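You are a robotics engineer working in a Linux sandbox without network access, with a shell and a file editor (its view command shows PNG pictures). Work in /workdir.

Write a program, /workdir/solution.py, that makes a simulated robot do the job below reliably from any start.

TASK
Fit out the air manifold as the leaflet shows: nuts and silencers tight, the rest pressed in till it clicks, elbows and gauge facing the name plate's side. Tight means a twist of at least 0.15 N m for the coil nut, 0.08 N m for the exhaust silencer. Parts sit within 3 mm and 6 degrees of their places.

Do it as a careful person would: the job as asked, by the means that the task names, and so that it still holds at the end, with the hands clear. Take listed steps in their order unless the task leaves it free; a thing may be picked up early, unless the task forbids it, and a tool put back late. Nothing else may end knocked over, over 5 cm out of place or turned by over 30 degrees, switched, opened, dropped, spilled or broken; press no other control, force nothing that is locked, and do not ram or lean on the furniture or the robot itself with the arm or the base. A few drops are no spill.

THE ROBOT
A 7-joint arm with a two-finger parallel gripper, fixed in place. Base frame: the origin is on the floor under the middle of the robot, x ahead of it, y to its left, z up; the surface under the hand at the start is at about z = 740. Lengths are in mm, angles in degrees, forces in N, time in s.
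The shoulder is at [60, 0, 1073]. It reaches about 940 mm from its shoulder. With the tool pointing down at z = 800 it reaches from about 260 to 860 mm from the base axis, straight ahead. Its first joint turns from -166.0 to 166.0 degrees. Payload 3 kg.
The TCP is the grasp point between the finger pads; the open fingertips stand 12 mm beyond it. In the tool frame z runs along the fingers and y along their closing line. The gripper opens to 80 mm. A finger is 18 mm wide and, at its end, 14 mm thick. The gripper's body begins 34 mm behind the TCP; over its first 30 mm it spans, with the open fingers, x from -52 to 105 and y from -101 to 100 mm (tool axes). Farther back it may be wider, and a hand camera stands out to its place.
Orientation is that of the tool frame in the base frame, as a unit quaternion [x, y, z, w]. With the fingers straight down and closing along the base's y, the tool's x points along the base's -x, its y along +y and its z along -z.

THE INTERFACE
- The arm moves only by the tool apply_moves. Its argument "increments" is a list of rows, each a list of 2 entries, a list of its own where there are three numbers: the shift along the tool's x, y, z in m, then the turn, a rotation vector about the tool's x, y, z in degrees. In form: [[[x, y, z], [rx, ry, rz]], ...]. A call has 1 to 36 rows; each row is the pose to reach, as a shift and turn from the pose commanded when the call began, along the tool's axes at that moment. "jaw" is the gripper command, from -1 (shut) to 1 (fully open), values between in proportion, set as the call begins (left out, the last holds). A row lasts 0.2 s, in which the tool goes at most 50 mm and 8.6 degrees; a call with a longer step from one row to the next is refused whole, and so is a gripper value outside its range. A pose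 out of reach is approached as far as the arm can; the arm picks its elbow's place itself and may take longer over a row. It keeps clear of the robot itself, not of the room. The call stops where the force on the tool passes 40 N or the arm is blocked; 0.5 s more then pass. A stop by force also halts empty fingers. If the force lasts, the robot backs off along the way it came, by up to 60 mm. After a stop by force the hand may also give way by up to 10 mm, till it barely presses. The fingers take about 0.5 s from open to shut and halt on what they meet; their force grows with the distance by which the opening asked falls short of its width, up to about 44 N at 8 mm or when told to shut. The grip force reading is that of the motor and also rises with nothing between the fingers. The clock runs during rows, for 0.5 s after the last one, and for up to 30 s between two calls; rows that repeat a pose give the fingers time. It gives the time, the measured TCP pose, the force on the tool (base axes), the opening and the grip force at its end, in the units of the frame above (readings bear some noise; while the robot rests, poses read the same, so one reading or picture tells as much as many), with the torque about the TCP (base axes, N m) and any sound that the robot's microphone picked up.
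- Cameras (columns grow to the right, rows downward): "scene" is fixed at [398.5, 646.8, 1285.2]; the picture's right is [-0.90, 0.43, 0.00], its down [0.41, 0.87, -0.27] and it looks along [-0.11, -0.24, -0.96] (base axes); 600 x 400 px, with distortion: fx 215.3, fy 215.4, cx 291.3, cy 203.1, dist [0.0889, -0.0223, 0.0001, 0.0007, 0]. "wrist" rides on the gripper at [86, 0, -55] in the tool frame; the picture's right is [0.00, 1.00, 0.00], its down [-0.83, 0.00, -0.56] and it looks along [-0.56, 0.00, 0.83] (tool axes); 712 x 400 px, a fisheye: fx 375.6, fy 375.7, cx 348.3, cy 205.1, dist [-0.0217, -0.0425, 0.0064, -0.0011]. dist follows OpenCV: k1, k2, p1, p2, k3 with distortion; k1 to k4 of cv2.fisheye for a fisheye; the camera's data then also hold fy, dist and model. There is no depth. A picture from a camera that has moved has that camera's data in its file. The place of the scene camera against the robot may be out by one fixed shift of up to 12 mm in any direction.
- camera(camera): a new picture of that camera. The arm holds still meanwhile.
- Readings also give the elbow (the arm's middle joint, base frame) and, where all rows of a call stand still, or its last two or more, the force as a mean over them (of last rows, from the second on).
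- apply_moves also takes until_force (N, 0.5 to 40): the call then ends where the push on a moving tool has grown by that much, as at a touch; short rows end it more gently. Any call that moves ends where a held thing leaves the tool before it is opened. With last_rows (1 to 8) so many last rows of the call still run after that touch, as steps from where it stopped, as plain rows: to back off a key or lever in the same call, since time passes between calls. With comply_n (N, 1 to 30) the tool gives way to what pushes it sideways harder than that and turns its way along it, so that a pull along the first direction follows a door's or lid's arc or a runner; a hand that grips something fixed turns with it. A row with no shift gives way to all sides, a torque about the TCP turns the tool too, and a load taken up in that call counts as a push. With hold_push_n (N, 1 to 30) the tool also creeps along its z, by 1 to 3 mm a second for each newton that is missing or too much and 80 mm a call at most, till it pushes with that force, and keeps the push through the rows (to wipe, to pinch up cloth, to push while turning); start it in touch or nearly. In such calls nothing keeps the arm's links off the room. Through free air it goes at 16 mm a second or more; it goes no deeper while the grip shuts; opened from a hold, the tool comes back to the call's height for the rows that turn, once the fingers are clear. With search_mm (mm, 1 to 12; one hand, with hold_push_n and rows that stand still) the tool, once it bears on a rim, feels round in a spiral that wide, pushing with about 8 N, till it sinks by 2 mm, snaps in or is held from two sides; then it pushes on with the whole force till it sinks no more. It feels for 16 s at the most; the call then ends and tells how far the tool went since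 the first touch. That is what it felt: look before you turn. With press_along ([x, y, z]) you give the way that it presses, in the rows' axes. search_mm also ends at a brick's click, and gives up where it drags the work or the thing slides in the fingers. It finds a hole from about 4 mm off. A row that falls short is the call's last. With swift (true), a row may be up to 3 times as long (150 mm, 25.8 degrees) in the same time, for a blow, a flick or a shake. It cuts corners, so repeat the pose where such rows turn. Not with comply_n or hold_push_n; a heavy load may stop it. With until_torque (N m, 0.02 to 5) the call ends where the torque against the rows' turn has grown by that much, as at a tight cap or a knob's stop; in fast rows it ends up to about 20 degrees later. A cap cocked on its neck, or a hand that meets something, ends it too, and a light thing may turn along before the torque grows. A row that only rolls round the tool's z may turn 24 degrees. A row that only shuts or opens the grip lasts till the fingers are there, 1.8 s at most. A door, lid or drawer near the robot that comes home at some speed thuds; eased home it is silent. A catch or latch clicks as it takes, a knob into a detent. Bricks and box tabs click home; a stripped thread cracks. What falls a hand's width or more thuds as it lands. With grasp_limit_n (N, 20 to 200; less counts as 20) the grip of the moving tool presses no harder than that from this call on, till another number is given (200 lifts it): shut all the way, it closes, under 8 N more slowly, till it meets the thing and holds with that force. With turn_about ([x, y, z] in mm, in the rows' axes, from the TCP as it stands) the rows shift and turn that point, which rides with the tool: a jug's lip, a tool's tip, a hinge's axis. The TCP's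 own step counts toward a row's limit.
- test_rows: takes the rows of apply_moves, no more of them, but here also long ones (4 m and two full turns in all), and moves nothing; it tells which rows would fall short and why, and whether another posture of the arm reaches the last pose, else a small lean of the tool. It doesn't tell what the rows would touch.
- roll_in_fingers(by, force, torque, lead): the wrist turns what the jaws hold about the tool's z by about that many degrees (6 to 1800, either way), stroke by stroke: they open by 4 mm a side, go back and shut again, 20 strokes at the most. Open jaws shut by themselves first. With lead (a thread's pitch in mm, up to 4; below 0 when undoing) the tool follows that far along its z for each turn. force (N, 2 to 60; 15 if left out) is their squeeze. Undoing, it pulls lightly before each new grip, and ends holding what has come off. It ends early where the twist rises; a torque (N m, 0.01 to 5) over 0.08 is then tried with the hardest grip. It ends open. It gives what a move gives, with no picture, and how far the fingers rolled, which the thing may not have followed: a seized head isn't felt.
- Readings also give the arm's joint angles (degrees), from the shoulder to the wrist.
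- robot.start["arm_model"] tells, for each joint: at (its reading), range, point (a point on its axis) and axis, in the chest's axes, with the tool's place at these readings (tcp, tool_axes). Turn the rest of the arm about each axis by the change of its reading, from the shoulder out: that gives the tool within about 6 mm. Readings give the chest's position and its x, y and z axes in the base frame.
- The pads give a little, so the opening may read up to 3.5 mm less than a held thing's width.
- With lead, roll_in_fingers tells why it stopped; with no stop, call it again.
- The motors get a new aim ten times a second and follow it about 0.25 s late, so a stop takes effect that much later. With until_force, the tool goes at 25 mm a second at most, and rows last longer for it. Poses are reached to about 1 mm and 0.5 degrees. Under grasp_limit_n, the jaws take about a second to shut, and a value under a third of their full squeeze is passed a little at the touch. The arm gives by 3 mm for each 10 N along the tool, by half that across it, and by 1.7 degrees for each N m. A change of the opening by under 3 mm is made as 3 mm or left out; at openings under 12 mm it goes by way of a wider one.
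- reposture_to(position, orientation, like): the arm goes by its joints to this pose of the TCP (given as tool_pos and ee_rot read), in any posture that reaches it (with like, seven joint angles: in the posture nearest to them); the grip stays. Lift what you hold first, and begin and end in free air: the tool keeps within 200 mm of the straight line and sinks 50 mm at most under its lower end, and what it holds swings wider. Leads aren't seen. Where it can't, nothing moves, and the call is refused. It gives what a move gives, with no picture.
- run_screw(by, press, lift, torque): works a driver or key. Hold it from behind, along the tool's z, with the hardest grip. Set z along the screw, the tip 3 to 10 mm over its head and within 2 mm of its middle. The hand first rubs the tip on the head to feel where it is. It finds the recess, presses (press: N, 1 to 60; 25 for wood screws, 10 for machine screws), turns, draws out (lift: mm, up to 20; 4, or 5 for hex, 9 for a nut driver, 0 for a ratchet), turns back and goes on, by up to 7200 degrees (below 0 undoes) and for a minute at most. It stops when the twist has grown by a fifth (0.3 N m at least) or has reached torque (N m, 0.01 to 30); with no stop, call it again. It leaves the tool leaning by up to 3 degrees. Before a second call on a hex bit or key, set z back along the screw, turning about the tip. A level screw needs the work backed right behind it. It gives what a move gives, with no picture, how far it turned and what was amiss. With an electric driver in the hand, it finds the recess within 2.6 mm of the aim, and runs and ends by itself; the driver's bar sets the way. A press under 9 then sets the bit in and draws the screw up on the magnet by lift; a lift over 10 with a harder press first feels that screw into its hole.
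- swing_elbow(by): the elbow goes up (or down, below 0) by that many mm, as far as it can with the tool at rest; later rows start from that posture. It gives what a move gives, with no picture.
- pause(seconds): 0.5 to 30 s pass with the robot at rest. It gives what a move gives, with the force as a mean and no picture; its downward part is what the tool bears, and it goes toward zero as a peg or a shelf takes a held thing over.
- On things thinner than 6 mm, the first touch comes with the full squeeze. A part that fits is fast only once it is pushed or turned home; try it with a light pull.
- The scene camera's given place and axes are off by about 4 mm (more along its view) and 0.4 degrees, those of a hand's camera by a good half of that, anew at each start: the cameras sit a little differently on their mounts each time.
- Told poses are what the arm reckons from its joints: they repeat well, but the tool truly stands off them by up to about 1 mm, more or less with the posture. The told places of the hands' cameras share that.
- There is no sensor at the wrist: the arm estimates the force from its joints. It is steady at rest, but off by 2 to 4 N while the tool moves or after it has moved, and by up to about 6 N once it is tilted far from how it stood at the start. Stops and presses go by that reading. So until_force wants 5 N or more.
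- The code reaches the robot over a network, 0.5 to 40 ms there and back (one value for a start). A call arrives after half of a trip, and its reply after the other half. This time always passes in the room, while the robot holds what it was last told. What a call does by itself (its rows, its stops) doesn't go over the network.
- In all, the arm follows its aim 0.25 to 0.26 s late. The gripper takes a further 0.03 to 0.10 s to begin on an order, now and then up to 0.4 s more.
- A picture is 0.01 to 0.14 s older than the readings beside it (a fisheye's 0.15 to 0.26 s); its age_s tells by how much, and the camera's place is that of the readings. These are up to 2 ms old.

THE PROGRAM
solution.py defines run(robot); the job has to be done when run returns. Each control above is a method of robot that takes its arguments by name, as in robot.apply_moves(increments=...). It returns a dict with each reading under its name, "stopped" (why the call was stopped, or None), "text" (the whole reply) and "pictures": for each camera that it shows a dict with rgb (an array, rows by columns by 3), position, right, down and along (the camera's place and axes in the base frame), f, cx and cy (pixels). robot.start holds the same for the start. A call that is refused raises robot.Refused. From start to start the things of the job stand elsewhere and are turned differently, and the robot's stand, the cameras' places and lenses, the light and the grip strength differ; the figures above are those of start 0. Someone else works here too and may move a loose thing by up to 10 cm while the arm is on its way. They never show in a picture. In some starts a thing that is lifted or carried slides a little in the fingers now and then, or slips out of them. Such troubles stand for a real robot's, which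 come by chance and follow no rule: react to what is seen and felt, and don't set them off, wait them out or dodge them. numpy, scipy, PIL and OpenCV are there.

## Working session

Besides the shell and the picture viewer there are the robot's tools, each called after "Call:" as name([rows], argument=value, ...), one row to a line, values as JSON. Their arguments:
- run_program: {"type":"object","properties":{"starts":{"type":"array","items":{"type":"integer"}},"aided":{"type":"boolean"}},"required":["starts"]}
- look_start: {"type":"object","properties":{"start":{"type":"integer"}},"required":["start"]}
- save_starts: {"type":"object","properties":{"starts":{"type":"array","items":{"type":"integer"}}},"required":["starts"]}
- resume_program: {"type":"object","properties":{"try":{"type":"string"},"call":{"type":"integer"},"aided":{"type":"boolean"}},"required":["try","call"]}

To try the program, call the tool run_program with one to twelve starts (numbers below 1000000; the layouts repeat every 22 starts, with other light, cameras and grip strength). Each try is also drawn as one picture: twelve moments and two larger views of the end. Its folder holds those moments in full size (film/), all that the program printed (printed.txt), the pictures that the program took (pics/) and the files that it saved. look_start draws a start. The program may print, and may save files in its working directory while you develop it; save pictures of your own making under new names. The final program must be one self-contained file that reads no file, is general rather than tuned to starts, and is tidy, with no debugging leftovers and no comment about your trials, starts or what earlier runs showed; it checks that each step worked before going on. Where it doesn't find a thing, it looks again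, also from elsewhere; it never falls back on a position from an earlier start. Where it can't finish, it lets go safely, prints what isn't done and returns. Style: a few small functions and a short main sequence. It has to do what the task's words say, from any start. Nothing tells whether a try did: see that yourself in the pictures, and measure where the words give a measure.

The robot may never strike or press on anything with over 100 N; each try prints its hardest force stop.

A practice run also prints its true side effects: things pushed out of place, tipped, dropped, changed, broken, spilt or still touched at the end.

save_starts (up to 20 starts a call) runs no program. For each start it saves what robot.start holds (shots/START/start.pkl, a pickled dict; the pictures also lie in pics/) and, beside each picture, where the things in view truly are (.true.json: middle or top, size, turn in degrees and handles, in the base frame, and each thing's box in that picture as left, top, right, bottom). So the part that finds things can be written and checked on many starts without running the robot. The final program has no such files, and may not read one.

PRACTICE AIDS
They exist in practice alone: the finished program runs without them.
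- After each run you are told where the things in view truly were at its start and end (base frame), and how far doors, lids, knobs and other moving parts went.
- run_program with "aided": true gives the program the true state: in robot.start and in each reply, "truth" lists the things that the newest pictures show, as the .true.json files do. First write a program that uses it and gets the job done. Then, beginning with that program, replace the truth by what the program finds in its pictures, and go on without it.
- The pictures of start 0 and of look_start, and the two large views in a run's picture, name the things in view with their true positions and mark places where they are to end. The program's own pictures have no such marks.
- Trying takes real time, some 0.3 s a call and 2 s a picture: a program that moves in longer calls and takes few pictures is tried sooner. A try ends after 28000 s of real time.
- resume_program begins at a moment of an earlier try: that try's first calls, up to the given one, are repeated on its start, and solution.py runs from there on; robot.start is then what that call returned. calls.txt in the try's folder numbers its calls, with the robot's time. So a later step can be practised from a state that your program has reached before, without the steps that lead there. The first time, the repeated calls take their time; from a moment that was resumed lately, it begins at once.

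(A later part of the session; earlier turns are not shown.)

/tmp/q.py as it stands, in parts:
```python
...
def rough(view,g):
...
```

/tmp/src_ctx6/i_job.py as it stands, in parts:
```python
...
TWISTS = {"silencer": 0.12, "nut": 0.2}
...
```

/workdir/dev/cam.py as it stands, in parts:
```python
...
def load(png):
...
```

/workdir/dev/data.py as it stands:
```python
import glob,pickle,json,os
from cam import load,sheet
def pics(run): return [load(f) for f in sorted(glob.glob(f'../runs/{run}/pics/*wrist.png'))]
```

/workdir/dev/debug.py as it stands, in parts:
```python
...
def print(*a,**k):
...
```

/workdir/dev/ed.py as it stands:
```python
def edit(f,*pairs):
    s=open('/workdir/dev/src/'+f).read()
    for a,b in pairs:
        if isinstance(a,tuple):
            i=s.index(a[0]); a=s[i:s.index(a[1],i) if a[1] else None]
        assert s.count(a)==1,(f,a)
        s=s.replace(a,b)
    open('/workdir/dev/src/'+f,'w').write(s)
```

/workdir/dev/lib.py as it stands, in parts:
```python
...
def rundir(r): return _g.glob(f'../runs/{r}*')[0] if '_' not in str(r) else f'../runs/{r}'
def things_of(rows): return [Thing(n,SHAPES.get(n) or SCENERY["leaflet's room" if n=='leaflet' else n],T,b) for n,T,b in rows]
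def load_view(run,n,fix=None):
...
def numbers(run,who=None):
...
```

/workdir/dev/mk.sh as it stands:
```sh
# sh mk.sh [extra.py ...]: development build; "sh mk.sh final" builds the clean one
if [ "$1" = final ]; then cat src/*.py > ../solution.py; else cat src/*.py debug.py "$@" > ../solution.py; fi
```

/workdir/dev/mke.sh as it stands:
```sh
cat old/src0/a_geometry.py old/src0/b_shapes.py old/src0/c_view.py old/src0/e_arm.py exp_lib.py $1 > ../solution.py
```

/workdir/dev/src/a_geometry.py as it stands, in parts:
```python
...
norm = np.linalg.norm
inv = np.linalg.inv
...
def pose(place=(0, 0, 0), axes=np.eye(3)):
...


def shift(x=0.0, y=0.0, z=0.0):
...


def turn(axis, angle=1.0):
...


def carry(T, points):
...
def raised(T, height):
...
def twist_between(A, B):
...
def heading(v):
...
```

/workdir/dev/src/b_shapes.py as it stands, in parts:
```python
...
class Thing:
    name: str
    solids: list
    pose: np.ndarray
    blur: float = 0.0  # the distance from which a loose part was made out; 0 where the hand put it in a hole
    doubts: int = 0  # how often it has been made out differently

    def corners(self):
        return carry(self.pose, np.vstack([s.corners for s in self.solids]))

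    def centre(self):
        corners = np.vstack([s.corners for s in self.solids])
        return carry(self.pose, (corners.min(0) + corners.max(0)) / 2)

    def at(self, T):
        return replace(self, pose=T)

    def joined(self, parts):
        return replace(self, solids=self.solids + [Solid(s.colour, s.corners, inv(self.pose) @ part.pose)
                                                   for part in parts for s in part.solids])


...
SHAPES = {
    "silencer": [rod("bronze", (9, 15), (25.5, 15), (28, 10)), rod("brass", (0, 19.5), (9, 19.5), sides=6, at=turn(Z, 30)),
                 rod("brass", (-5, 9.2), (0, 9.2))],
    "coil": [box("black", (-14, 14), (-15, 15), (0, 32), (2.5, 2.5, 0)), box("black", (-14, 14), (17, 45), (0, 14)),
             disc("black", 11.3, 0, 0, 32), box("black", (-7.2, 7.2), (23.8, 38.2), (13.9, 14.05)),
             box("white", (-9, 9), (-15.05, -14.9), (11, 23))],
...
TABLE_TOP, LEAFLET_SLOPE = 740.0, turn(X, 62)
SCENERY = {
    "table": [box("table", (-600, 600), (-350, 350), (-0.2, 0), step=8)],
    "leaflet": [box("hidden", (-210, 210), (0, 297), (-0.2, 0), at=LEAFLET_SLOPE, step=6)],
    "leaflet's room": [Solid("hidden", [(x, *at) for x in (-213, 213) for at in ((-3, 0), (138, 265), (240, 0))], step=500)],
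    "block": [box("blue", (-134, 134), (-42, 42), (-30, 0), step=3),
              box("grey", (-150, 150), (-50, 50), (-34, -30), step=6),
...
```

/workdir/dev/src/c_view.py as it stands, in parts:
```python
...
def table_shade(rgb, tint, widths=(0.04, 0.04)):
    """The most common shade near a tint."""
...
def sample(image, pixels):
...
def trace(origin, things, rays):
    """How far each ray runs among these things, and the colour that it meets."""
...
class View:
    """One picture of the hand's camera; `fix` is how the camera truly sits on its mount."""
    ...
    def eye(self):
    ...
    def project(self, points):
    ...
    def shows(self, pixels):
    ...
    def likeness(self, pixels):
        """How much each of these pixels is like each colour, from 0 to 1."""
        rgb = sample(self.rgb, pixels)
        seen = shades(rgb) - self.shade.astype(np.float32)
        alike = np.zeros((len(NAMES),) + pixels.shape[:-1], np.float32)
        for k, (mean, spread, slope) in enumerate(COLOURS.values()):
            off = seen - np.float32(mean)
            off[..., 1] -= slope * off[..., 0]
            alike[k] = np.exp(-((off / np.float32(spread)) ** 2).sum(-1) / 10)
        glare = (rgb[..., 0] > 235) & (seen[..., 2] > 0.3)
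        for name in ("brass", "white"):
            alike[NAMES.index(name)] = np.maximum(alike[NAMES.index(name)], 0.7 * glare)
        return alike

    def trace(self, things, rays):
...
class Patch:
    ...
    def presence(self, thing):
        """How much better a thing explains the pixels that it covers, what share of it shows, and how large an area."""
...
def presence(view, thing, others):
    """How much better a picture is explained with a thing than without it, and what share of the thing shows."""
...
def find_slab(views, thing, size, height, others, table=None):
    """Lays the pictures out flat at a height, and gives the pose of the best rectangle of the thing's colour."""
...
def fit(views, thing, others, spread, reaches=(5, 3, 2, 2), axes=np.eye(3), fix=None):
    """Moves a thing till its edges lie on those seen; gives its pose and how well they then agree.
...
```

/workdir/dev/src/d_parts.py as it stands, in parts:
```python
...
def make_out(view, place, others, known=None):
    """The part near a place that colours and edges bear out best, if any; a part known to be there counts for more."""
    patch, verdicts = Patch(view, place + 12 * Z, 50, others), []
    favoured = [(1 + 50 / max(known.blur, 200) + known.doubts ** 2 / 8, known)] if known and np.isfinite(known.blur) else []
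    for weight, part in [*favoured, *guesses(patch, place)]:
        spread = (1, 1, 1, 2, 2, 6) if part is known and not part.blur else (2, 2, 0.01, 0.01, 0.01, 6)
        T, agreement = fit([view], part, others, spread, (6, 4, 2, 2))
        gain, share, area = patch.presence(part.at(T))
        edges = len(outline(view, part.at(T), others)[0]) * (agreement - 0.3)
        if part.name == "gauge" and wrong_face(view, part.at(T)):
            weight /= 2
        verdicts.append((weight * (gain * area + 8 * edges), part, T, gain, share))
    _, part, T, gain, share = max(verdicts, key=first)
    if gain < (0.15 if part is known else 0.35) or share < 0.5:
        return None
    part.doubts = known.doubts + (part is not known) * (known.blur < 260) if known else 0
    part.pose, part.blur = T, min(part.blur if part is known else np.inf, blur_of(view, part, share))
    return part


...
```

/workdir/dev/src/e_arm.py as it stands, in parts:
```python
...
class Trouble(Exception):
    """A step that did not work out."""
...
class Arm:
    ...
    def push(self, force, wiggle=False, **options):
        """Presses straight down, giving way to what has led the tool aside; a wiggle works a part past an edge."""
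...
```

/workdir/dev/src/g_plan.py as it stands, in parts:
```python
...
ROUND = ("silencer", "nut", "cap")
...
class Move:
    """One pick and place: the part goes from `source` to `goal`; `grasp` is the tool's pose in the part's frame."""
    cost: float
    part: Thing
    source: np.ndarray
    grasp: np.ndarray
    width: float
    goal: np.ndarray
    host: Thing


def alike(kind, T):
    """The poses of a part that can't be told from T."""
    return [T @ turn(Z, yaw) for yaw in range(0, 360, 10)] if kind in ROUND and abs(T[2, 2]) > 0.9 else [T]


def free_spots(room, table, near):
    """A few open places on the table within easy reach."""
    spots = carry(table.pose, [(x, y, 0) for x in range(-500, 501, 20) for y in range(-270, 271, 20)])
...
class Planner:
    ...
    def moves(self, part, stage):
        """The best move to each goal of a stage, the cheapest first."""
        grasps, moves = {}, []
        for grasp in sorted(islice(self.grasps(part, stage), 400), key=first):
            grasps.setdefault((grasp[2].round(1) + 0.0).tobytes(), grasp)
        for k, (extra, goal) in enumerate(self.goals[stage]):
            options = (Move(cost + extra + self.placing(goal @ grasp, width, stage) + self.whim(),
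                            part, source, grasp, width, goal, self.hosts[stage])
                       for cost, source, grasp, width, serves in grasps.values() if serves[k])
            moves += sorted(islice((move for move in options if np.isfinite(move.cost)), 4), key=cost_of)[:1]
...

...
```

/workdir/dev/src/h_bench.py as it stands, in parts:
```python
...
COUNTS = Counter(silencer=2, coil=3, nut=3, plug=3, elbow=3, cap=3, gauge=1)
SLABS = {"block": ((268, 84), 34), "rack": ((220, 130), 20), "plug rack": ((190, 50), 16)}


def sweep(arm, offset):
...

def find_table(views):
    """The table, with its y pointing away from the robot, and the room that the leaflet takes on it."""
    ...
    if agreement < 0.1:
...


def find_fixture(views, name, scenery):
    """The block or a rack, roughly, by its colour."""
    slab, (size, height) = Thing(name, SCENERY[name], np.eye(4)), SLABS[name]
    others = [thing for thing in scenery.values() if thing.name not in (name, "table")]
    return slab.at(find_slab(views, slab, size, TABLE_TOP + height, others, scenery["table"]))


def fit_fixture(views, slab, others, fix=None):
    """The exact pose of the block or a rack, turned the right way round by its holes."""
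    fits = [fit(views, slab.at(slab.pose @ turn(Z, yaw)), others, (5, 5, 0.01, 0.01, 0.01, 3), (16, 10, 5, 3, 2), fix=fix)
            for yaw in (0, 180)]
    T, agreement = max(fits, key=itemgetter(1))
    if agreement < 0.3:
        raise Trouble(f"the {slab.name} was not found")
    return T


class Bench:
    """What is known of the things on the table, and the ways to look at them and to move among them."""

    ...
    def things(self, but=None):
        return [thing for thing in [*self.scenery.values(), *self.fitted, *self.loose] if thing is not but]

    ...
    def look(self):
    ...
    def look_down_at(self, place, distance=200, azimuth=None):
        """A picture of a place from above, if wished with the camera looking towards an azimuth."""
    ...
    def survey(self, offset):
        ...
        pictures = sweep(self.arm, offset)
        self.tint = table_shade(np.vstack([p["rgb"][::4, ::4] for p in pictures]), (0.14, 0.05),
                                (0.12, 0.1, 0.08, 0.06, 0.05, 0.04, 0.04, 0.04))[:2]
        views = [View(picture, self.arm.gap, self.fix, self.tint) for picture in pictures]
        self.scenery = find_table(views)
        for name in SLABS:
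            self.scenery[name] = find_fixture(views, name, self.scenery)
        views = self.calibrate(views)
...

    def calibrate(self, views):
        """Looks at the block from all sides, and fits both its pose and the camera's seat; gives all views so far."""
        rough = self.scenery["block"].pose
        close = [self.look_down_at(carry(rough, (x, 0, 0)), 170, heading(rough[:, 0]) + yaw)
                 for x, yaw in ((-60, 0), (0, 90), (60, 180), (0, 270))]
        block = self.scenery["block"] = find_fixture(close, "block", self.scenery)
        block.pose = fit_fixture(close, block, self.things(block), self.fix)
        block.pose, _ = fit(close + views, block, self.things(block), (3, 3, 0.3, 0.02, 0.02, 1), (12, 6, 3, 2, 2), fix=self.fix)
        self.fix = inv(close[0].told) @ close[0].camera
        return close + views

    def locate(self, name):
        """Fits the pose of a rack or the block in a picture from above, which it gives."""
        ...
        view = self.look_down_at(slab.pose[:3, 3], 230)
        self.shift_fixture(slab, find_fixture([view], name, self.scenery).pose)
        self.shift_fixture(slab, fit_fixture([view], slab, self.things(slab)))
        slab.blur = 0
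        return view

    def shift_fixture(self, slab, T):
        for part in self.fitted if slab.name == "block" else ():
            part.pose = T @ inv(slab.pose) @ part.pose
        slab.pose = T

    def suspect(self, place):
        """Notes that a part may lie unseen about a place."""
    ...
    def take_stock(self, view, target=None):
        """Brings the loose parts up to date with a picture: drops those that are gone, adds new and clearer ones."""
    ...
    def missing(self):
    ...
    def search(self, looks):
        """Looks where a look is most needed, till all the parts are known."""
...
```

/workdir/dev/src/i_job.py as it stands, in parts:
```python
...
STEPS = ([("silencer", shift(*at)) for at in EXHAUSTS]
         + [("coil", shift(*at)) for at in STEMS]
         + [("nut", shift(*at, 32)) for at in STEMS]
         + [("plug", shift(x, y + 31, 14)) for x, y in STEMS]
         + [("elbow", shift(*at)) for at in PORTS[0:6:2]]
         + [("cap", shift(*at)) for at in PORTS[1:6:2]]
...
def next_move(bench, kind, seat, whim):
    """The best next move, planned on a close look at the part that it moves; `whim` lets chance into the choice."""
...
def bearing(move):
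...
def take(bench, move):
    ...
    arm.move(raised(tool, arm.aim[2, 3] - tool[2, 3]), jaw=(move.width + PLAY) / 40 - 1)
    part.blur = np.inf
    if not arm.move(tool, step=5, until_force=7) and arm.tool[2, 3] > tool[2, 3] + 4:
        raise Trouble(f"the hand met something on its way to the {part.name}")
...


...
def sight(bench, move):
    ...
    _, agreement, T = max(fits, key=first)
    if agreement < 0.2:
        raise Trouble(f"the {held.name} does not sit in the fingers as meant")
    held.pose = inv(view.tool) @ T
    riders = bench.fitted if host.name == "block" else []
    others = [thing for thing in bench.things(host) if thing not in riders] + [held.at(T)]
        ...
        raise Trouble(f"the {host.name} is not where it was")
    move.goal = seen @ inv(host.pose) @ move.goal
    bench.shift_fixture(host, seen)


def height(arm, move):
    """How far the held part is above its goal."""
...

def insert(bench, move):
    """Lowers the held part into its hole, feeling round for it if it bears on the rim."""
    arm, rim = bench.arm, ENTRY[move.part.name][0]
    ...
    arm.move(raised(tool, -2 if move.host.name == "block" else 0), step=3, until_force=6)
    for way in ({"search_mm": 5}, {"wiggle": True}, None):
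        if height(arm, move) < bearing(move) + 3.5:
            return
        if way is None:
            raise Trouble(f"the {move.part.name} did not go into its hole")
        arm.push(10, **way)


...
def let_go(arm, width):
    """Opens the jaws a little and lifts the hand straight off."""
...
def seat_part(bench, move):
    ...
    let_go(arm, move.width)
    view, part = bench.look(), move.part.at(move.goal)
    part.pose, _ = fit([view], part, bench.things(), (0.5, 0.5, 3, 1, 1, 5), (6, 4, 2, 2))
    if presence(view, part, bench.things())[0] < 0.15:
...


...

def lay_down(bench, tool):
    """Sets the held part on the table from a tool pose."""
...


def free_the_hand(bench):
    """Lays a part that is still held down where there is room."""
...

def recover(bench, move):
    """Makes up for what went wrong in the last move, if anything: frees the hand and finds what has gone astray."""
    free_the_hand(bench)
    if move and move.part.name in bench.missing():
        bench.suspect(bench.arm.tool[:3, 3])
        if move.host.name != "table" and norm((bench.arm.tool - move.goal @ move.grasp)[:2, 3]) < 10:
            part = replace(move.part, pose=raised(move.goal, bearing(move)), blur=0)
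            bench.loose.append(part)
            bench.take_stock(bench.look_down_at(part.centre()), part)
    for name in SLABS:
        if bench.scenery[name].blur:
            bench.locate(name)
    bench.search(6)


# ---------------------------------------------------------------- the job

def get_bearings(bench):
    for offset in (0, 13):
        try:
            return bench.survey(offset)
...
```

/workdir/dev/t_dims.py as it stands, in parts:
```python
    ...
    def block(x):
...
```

View /tmp/a.png

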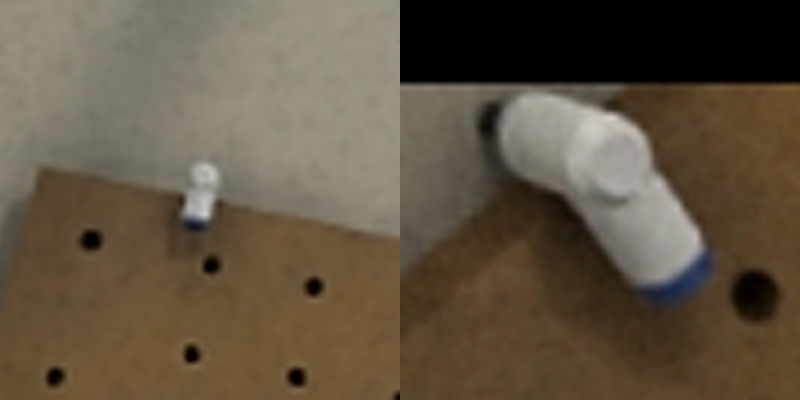

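```bash
cd /workdir/dev && cp -r src src_022 && python - <<'E'
from ed import edit
edit('c_view.py',
 ('glare = (rgb[..., 0] > 235) & (seen[..., 2] > 0.3)','glare = (rgb[..., 0] > 215) & (seen[..., 2] > 0.35)'))
edit('d_parts.py',
 ('''        verdicts.append((weight * (gain * area + 8 * edges), part, T, gain, share))
    _, part, T, gain, share = max(verdicts, key=first)
    if gain < (0.15 if part is known else 0.35) or share < 0.5:
        return None
''','''        borne_out = share > 0.5 and (gain + agreement > 0.45 if part is known else gain > 0.35)
        verdicts += [(weight * (gain * area + 8 * edges), part, T, share)] * bool(borne_out)
    if not verdicts:
        return None
    _, part, T, share = max(verdicts, key=first)
'''))
edit('h_bench.py',
 ('''def find_table(views):''','''def table_tint(views):
    """The table's tint in this light: the most common one near the usual, at the range where the table lies."""
    ring = np.array([carry(turn(Z, azimuth), (x, 0, TABLE_TOP)) for azimuth in range(-50, 111) for x in range(380, 640, 8)])
    seen = [sample(view.rgb, view.project(ring)[None])[0][view.shows(view.project(ring))] for view in views]
    return table_shade(np.vstack(seen), USUAL_TINT, (0.12, 0.1, 0.08, 0.06, 0.05, 0.04, 0.04, 0.04))[:2]


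def find_table(views):'''),
 (('        self.tint = table_shade(np.vstack','        views = [View('),'        self.tint = table_tint([View(picture, self.arm.gap, self.fix, USUAL_TINT) for picture in pictures])\n'),
 ('''"plug rack": ((190, 50), 16)}
''','''"plug rack": ((190, 50), 16)}
USUAL_TINT = (0.22, 0.055)
'''))
edit('i_job.py',
 ('''    for way in ({"search_mm": 5}, {"wiggle": True}, None):
        if height(arm, move) < bearing(move) + 3.5:
            return
        if way is None:
            raise Trouble(f"the {move.part.name} did not go into its hole")
        arm.push(10, **way)
''','''    wiggle, search = {"wiggle": True}, {"search_mm": 5}  # a search may drag a light rack along, so there it comes last
    for way in (search, wiggle, None) if move.host.name == "block" else (wiggle, search, None):
        if height(arm, move) < bearing(move) + 3.5:
            return
        if way is None:
            raise Trouble(f"the {move.part.name} did not go into its hole")
        arm.push(10, **way)
        if norm((arm.tool - tool)[:2, 3]) > 3:
            move.host.blur = np.inf
'''),
 ('''    insert(bench, move)
    if kind in TWISTS:''','''    if norm((move.source - move.goal)[:2, 3]) > 4 or height(arm, move) > bearing(move) + 4:
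        insert(bench, move)
    if kind in TWISTS:'''),
 (('    part.pose, _ = fit([view], part, bench.things(), (0.5','def lay_down'),'''    T, agreement = fit([view], part, bench.things(), (0.5, 0.5, 3, 1, 1, 5), (6, 4, 2, 2))
    *_, high, _, _, turned = twist_between(move.goal, T)
    if presence(view, part.at(T), bench.things())[0] + agreement < 0.45 or high > 3 or kind not in ROUND and abs(turned) > 5:
        raise Trouble(f"the {kind} is not in its seat")
    bench.fitted.append(part)


def stand_in_rack(bench, move):
    arm = bench.arm
    insert(bench, move)
    dragged = (arm.tool @ arm.held.pose - move.goal)[:2, 3] * bool(move.host.blur)
    bench.loose.append(replace(move.part, pose=shift(*dragged) @ move.goal, blur=0, doubts=0))
    let_go(arm, move.width)


'''),
 (('def recover(bench, move):','# ---------------------------------------------------------------- the job'),'''def recover(bench, move):
    """Makes up for what went wrong in the last move, if anything: frees the hand and finds what has gone astray.

    Gives the move anew if its part has stayed in the seat, where it only needs to be made fast."""
    free_the_hand(bench)
    part = None
    if move and move.part.name in bench.missing():
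        bench.suspect(bench.arm.tool[:3, 3])
        if move.host.name != "table" and norm((bench.arm.tool - move.goal @ move.grasp)[:2, 3]) < 10:
            part = replace(move.part, pose=raised(move.goal, bearing(move) / 2), blur=0)
            bench.loose.append(part)
            bench.take_stock(bench.look_down_at(part.centre()), part)
    for name in SLABS:
        if bench.scenery[name].blur:
            bench.locate(name)
    bench.search(6)
    return part in bench.loose and move.host.name == "block" and replace(move, part=part, source=part.pose)


'''),
 ('''            recover(bench, move)
            move = next_move(bench, kind, seat, whim)
''','''            move = recover(bench, move) or next_move(bench, kind, seat, whim)
'''))
E
cat > t_tint.py <<'E'
from lib import *
for run in sys.argv[1:]:
    N=numbers(run,['survey'])
    for ns in (N[:13],N[13:]):
        if ns:
            fin=pickle.load(open(rundir(run)+'/final.pkl','rb'))
            print(run,np.round(table_tint([load_view(run,n,(np.eye(4),USUAL_TINT))[0] for n in ns]),3).tolist(),np.round(fin['tint'],3).tolist())
E
python t_tint.py 022_start88 022_start89 022_start90 022_start91
cat > t_take.py <<'E'
from lib import *
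# make_out anew for the part under the hand in the given pictures
for a in sys.argv[1:]:
    run,n=a.split(':'); v,d=load_view(run,int(n)); st=d['state']
    L=things_of(st['loose']); sc=things_of(st['scenery']); p=min(L,key=lambda p:norm((p.centre()-v.tool[:3,3])[:2]))
    floor=p.centre(); floor[2]=max(floor[2]-trace(floor,sc,-Z)[0],TABLE_TOP); b=p.pose
    r=make_out(v,floor,sc+things_of(st['fitted'])+[q for q in L if q is not p],p)
    print(a,p.name,'->',('same',twist_between(b,r.pose)) if r is p else r and (r.name,r.centre(),r.pose[2,:3]))
E
python t_take.py 022_start88:865 022_start88:876 022_start88:886 022_start88:898 022_start88:496 022_start90:384 022_start90:651 022_start88:840 022_start88:639
```

```text
022_start88 [0.165, 0.065] [0.169, 0.066]
022_start89 [0.254, 0.039] [0.257, 0.04]
022_start90 [0.346, 0.079] [0.338, 0.078]
022_start90 [0.345, 0.079] [0.338, 0.078]
022_start91 [0.33, 0.043] [0.333, 0.045]
022_start88:865 elbow -> ('same', array([-0. ,  0.1,  0. , -0. ,  0. , -0.2]))
022_start88:876 elbow -> ('same', array([-0.8, -0.3,  0. , -0. , -0. , -0.2]))
022_start88:886 elbow -> ('same', array([ 0.4,  0.3,  0. , -0. ,  0. , -0. ]))
022_start88:898 elbow -> ('same', array([-0.4,  0.1,  0. , -0. ,  0. , -0.4]))
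022_start88:496 nut -> None
022_start90:384 nut -> None
022_start90:651 nut -> ('nut', array([576.3,  48.1, 821. ]), array([0., 0., 1.]))
022_start88:840 elbow -> ('elbow', array([251.5, 564.6, 779.3]), array([-0.,  0., -1.]))
022_start88:639 plug -> ('plug', array([714.5, 261.4, 769.6]), array([-1., -0., -0.]))
```

```bash
cd /workdir/dev && python - <<'E'
from ed import edit
edit('d_parts.py',
 (('        borne_out = share','    part.doubts ='),'''        borne_out = share > 0.5 and (gain + agreement > 0.45 if part is known else gain > 0.35)
        verdicts.append((weight * (gain * area + 8 * edges), part, T, share, borne_out))
    _, part, T, share, borne_out = max(verdicts, key=first)
    if not borne_out:
        return None
'''),
 ('(1, 1, 1, 2, 2, 6) if part is known','(1, 1, 2, 2, 2, 6) if part is known'))
E
python t_take.py 022_start88:865 022_start88:876 022_start88:886 022_start88:898 022_start88:496 022_start90:384 022_start88:595 022_start88:797 022_start88:1088 022_start88:1218; python - <<'E'
from lib import *
for n in (647,651,662):
  for h in (0,3.75,7.5):
    v,d=load_view('022_start90',n); st=d['state']; sc=things_of(st['scenery']); block=[s for s in sc if s.name=='block'][0]
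    p=Thing('nut',SHAPES['nut'],raised(block.pose@STEPS[7][1],h)); b=raised(p.pose,-h); floor=p.centre(); floor[2]=max(floor[2]-trace(floor,sc,-Z)[0],TABLE_TOP)
    r=make_out(v,floor,sc+things_of(st['fitted']),p)
    print(n,h,floor,('same',twist_between(b,r.pose)) if r is p else r and (r.name,r.centre(),r.pose[2,:3]))
E
```

```text
022_start88:865 elbow -> ('same', array([-0. ,  0.1,  0. , -0. ,  0. , -0.2]))
022_start88:876 elbow -> ('same', array([-0.8, -0.3,  0. , -0. , -0. , -0.2]))
022_start88:886 elbow -> ('same', array([ 0.4,  0.3,  0. , -0. ,  0. , -0. ]))
022_start88:898 elbow -> ('same', array([-0.4,  0.1,  0. , -0. ,  0. , -0.4]))
022_start88:496 nut -> None
022_start90:384 nut -> None
022_start88:595 plug -> ('same', array([-0.8,  0.1,  0.1, -0.2,  0.4, -0.4]))
022_start88:797 elbow -> ('same', array([ 0.6,  0.1, -0.7,  0.4,  0.2, -0.8]))
022_start88:1088 cap -> ('same', array([-0.4,  1.1, -1.1,  0.7,  1.1,  1.6]))
022_start88:1218 gauge -> ('same', array([-0.2,  0.2,  1.2, -1.3,  1.3, -0.3]))
647 0 [579.4  54.8 812. ] ('same', array([-0.3, -0.2,  1.3,  0.1, -0.3,  1.1]))
647 3.75 [579.4  54.8 815. ] ('same', array([-0.3, -0.2,  2.5,  0.1, -0.3,  1.1]))
647 7.5 [579.4  54.8 815. ] ('same', array([-0.3, -0.1,  3.7,  0.1, -0.3,  1.4]))
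651 0 [579.4  54.8 812. ] ('same', array([-0.5, -0.4,  0.5,  0.8, -0.1, -0.6]))
651 3.75 [579.4  54.8 815. ] ('same', array([-0.6, -0.6,  0.7,  0.7, -0.1, -0.8]))
651 7.5 [579.4  54.8 815. ] ('nut', array([576.2,  48. , 821. ]), array([-0., -0.,  1.]))
662 0 [579.4  54.8 812. ] ('same', array([-0.4, -0.3,  1.1,  0.2, -0.3,  1.2]))
662 3.75 [579.4  54.8 815. ] ('same', array([-0.4, -0.3,  2.4,  0.2, -0.4,  0.4]))
662 7.5 [579.4  54.8 815. ] ('same', array([-0.4, -0.3,  3.8,  0.3, -0.4,  0.3]))
```

```bash
cd /workdir/dev && python - <<'E'
from ed import edit
edit('b_shapes.py',
 ('''    blur: float = 0.0  # the distance from which a loose part was made out; 0 where the hand put it in a hole
    doubts: int = 0  # how often it has been made out differently
''','''    blur: float = 0.0  # the distance from which a loose part was made out; infinite if a thing may have been moved
    doubts: int = 0  # how often it has been made out differently
    host: "Thing" = None  # the rack or the block in whose hole the hand has put it
'''))
edit('d_parts.py',('if part is known and not part.blur else','if part.host else'))
edit('g_plan.py',
 ('''    """One pick and place: the part goes from `source` to `goal`; `grasp` is the tool's pose in the part's frame."""''',
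  '''    """One pick and place: the part goes from `source` to a `place` on a host; `grasp` is the tool in the part's frame."""'''),
 ('''    goal: np.ndarray
    host: Thing
''','''    host: Thing
    place: np.ndarray

    @property
    def goal(self):
        return self.host.pose @ self.place

    def placed(self):
        return replace(self.part, pose=self.goal, blur=0, doubts=0, host=self.host)
'''),
 ('''        grasps, moves = {}, []
''','''        grasps, moves, host = {}, [], self.hosts[stage]
'''),
 ('part, source, grasp, width, goal, self.hosts[stage])','part, source, grasp, width, host, inv(host.pose) @ goal)'))
edit('h_bench.py',
 ('''    def shift_fixture(self, slab, T):
        for part in self.fitted if slab.name == "block" else ():
''','''    def riders(self, slab):
        return [part for part in self.fitted + self.loose if part.host is slab]

    def shift_fixture(self, slab, T):
        for part in self.riders(slab):
'''),
 ('''        self.shift_fixture(slab, find_fixture([view], name, self.scenery).pose)
        self.shift_fixture(slab, fit_fixture([view], slab, self.things(slab)))
''','''        rough = slab.at(find_fixture([view], name, self.scenery).pose)
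        others = [thing for thing in self.things(slab) if thing.host is not slab]
        self.shift_fixture(slab, fit_fixture([view], rough, others, riders=self.riders(slab), last=slab))
'''))
E
grep -n "def fit_fixture" -A10 src/h_bench.py; grep -n "def locate" -A12 src/h_bench.py
```

```text
46:def fit_fixture(views, slab, others, fix=None):
47-    """The exact pose of the block or a rack, turned the right way round by its holes."""
48-    fits = [fit(views, slab.at(slab.pose @ turn(Z, yaw)), others, (5, 5, 0.01, 0.01, 0.01, 3), (16, 10, 5, 3, 2), fix=fix)
49-            for yaw in (0, 180)]
50-    T, agreement = max(fits, key=itemgetter(1))
51-    if agreement < 0.3:
52-        raise Trouble(f"the {slab.name} was not found")
53-    return T
54-
55-
56-class Bench:
138:    def locate(self, name):
139-        """Fits the pose of a rack or the block in a picture from above, which it gives."""
140-        slab = self.scenery[name]
141-        view = self.look_down_at(slab.pose[:3, 3], 230)
142-        rough = slab.at(find_fixture([view], name, self.scenery).pose)
143-        others = [thing for thing in self.things(slab) if thing.host is not slab]
144-        self.shift_fixture(slab, fit_fixture([view], rough, others, riders=self.riders(slab), last=slab))
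145-        slab.blur = 0
146-        return view
147-
148-    def riders(self, slab):
149-        return [part for part in self.fitted + self.loose if part.host is slab]
150-
```

```bash
cd /workdir/dev && python - <<'E'
from ed import edit
edit('h_bench.py',
 (('def find_fixture(views','class Bench:'),'''def find_fixture(views, name, scenery):
    """The rough pose of the block or a rack, by its colour."""
    slab, (size, height) = Thing(name, SCENERY[name], np.eye(4)), SLABS[name]
    others = [thing for thing in scenery.values() if thing.name not in (name, "table")]
    return find_slab(views, slab, size, TABLE_TOP + height, others, scenery["table"])


def fit_fixture(views, slab, rough, others, fix=None):
    """The exact pose of the block or a rack; it keeps its way round unless its holes tell otherwise."""
    same = 180 * (rough[:, 0] @ slab.pose[:, 0] < 0)
    kept, turned = (fit(views, slab.at(rough @ turn(Z, yaw)), others, (5, 5, 0.01, 0.01, 0.01, 3), (16, 10, 5, 3, 2), fix=fix)
                    for yaw in (same, same + 180))
    T, agreement = turned if turned[1] > kept[1] + 0.04 else kept
    if agreement < 0.3:
        raise Trouble(f"the {slab.name} was not found")
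    return T


'''),
 ('self.scenery[name] = find_fixture(views, name, self.scenery)','self.scenery[name] = Thing(name, SCENERY[name], find_fixture(views, name, self.scenery))'),
 (('        rough = self.scenery["block"].pose\n','        block.pose, _ = fit(close + views'),'''        block = self.scenery["block"]
        close = [self.look_down_at(carry(block.pose, (x, 0, 0)), 170, heading(block.pose[:, 0]) + yaw)
                 for x, yaw in ((-60, 0), (0, 90), (60, 180), (0, 270))]
        block.pose = fit_fixture(close, block, find_fixture(close, "block", self.scenery), self.things(block), self.fix)
'''),
 (('        rough = slab.at(find_fixture([view]','        slab.blur = 0'),'''        rough = find_fixture([view], name, self.scenery)
        self.shift_fixture(slab, fit_fixture([view], slab.joined(self.riders(slab)), rough, self.things(slab)))
'''),
 ('''        return [thing for thing in [*self.scenery.values(), *self.fitted, *self.loose] if thing is not but]''',
  '''        """All that is known, leaving out one thing and what stands in its holes."""
        return [thing for thing in [*self.scenery.values(), *self.fitted, *self.loose] if not but or but not in (thing, thing.host)]'''))
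edit('i_job.py',
 ('    part.blur = np.inf\n','    part.blur, part.host = np.inf, None\n'),
 (('    riders = bench.fitted if host.name','    if agreement < 0.2:\n        host.blur'),'''    seen, agreement = fit([view], host.joined(bench.riders(host)), bench.things(host) + [held.at(T)],
                          (1.5, 1.5, 0.7, 0.05, 0.05, 0.4), (6, 4, 2, 2))
'''),
 ('    move.goal = seen @ inv(host.pose) @ move.goal\n',''),
 ('    view, part = bench.look(), move.part.at(move.goal)\n','    view, part = bench.look(), move.placed()\n'),
 (('def stand_in_rack','def lay_down'),'''def stand_in_rack(bench, move):
    insert(bench, move)
    bench.loose.append(move.placed())
    let_go(bench.arm, move.width)


'''),
 (('    free_the_hand(bench)\n    part = None','# ---------------------------------------------------------------- the job'),'''    free_the_hand(bench)
    place, part = bench.arm.tool[:3, 3], None
    for name in SLABS:
        if bench.scenery[name].blur:
            bench.locate(name)
    if move and move.part.name in bench.missing():
        bench.suspect(place)
        if move.host.name != "table" and norm((place - (move.goal @ move.grasp)[:3, 3])[:2]) < 12:
            part = move.placed().at(raised(move.goal, bearing(move) / 2))
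            bench.loose.append(part)
            bench.take_stock(bench.look_down_at(part.centre()), part)
    bench.search(6)
    return part in bench.loose and move.host.name == "block" and replace(move, part=part, source=part.pose)


'''))
E
cat x_restore.py; cat t_mo.py | head -50; cat t_plan.py
```

```text
def restore(robot,run,n):
    st=_pk.load(open(f'/workdir/runs/{run}/v{n:04d}.pkl','rb'))['state']
    th=lambda rows:[Thing(n,SHAPES.get(n) or SCENERY["leaflet's room" if n=='leaflet' else n],T,b) for n,T,b in rows]
    _S['calls']=n-1
    bench=Bench(Arm(robot))
    bench.scenery={t.name:t for t in th(st['scenery'])}; bench.fitted=th(st['fitted']); bench.loose=th(st['loose'])
    bench.arm.held=(th(st['held'])+[None])[0]
    bench.fix,bench.tint,bench.spots,bench.doubt=st['fix'],st['tint'],st['spots'],st['doubt']
    return bench
from t_cands import *
bad=0;N=0;t0=time.process_time(); rng=np.random.default_rng(1)
for l in map(int,sys.argv[1:]):
    for key,v,p,o in samples(l):
        if p.name!='gauge' and rng.random()>.3: continue
        q=make_out(v,np.r_[p.centre()[:2],740],o); N+=1
        if q is None or not right(dict(kind=q.name,pose=q.pose),p): bad+=1; print(key[:2],round(key[2]),p.name,p.pose[2,:3].round(),q and (q.name,q.pose[2,:3].round()),flush=True)
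print(bad,N,(time.process_time()-t0)/N)
from lib import *
def scene(l):
    run={12:'015_start56'}.get(l, f'015_start{44+l}' if l<11 else f'014_start{22+l}')
    st=pickle.load(open(f'../runs/{run}/'+('survey.pkl' if l in(8,) else 'final.pkl'),'rb'))
    b=Bench(None); b.scenery={t.name:t for t in things_of(st['scenery'])}; L=things_of(st['loose'])
    for k,n in COUNTS.items(): b.loose+=sorted([p for p in L if p.name==k],key=lambda p:p.blur)[:n]
    for p in b.loose: p.blur=min(p.blur,250)
    b.search=lambda *a:None
    return b,st
lean=lambda T:round(np.degrees(np.arcsin(-T[2,0])))
def simulate(l,verbose=False):
    b,st=scene(l); out=[]; t0=time.process_time(); tool,q=st['tool'],st['joints']; worst=0; n=0
    for kind,seat in STEPS:
        txt=kind[:3]+':'
        for k in range(8):
            t1=time.process_time()
            try: m=next_move(b,kind,seat,0)
            except Trouble as e: txt+='FAIL'; break
            worst=max(worst,time.process_time()-t1); n+=1
            if m.part.name!=kind: txt+='<'+m.part.name+'>'
            S,G=m.source@m.grasp,m.goal@m.grasp
            txt+=f'{m.host.name[0]}({m.cost:.0f})' if m.cost>9 or verbose else m.host.name[0]
            if verbose: print(kind,m.part.centre(),m.host.name,m.goal[:3,3],lean(S),lean(G),m.width,round(m.cost,1))
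            try:
                room=b.room(); A=room.open_above(posture(S),S[2,3]+35,m.width+40)
                w=room.way(q,A,m.width+40,None); txt+='*'*(len(w)>2)
                b.loose.remove(m.part); load=m.part.at(inv(m.grasp)).corners()
                w=b.room().way(posture(S),posture(raised(G,20)),m.width,load); txt+='*'*(len(w)>2)
            except Trouble as e:
                txt+='[noway]'
                if m.part in b.loose: b.loose.remove(m.part)
            tool,q=G,posture(G)
            if m.host.name=='block': b.fitted.append(m.part.at(m.goal)); break
            g=m.goal if m.host.name!='table' else raised(m.goal,740-m.part.at(m.goal).corners()[:,2].min())
            b.loose.append(replace(m.part,pose=g,blur=0 if m.host.name!='table' else 200))
        out.append(txt)
    print(l,' '.join(out),f'moves {n} cpu {time.process_time()-t0:.0f} worst {worst:.0f}',flush=True)
if __name__=='__main__':
    for l in sys.argv[1:]: simulate(int(l),len(sys.argv)==2)
```

```bash
cd /workdir/dev && python - <<'E'
s=open('x_restore.py').read()
s=s.replace("    bench.arm.held=","""    for t in bench.fitted+bench.loose:
        if t.blur==0 or t in bench.fitted: t.host=min((bench.scenery[n] for n in SLABS),key=lambda h:norm(h.pose[:3,3]-t.pose[:3,3])) if t in bench.loose else bench.scenery['block']
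    bench.arm.held=""")
open('x_restore.py','w').write(s)
s=open('lib.py').read()
s=s.replace("T,b) for n,T,b in rows]","T,b,0,(n in SHAPES and b==0) or None) for n,T,b in rows]")
open('lib.py','w').write(s)
E
python t_plan.py 4 19 && python - <<'E'
from lib import *
# re-locating fixtures offline
for run,n in (('022_start88',926),('022_start90',647)):
    v,d=load_view(run,n); st=d['state']; b=Bench(None); b.scenery={t.name:t for t in things_of(st['scenery'])}; b.fitted=things_of(st['fitted']); b.loose=things_of(st['loose'])
    for t in b.fitted: t.host=b.scenery['block']
    b.look_down_at=lambda *a:v
    name='rack' if n==926 else 'block'; before=b.scenery[name].pose; b.locate(name); print(name,twist_between(before,b.scenery[name].pose))
E
sh mk.sh
```

```text
4 sil:rb sil:trb coi:b coi:b coi:b nut:b nut:b nut:b plu:p(11)b plu:p(11)b plu:p(11)b elb:t(12)r(11)b elb:t(11)r(11)b elb:t(17)r(12)b cap:rb cap:r(10)b cap:tr(10)b gau:r(9)b moves 35 cpu 52 worst 6
19 sil:rb sil:trb coi:b coi:b coi:b nut:b nut:b nut:b plu:p(12)b plu:p(12)b plu:p(12)b elb:b elb:r(11)b elb:tr(11)b cap:rb cap:rb cap:trb gau:r(10)b moves 32 cpu 67 worst 12
rack [-8.1 -4.2 -0.4 -0.1 -0.1 -0.8]
block [-0.1 -0.   0.1  0.1  0.  -0.2]
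```

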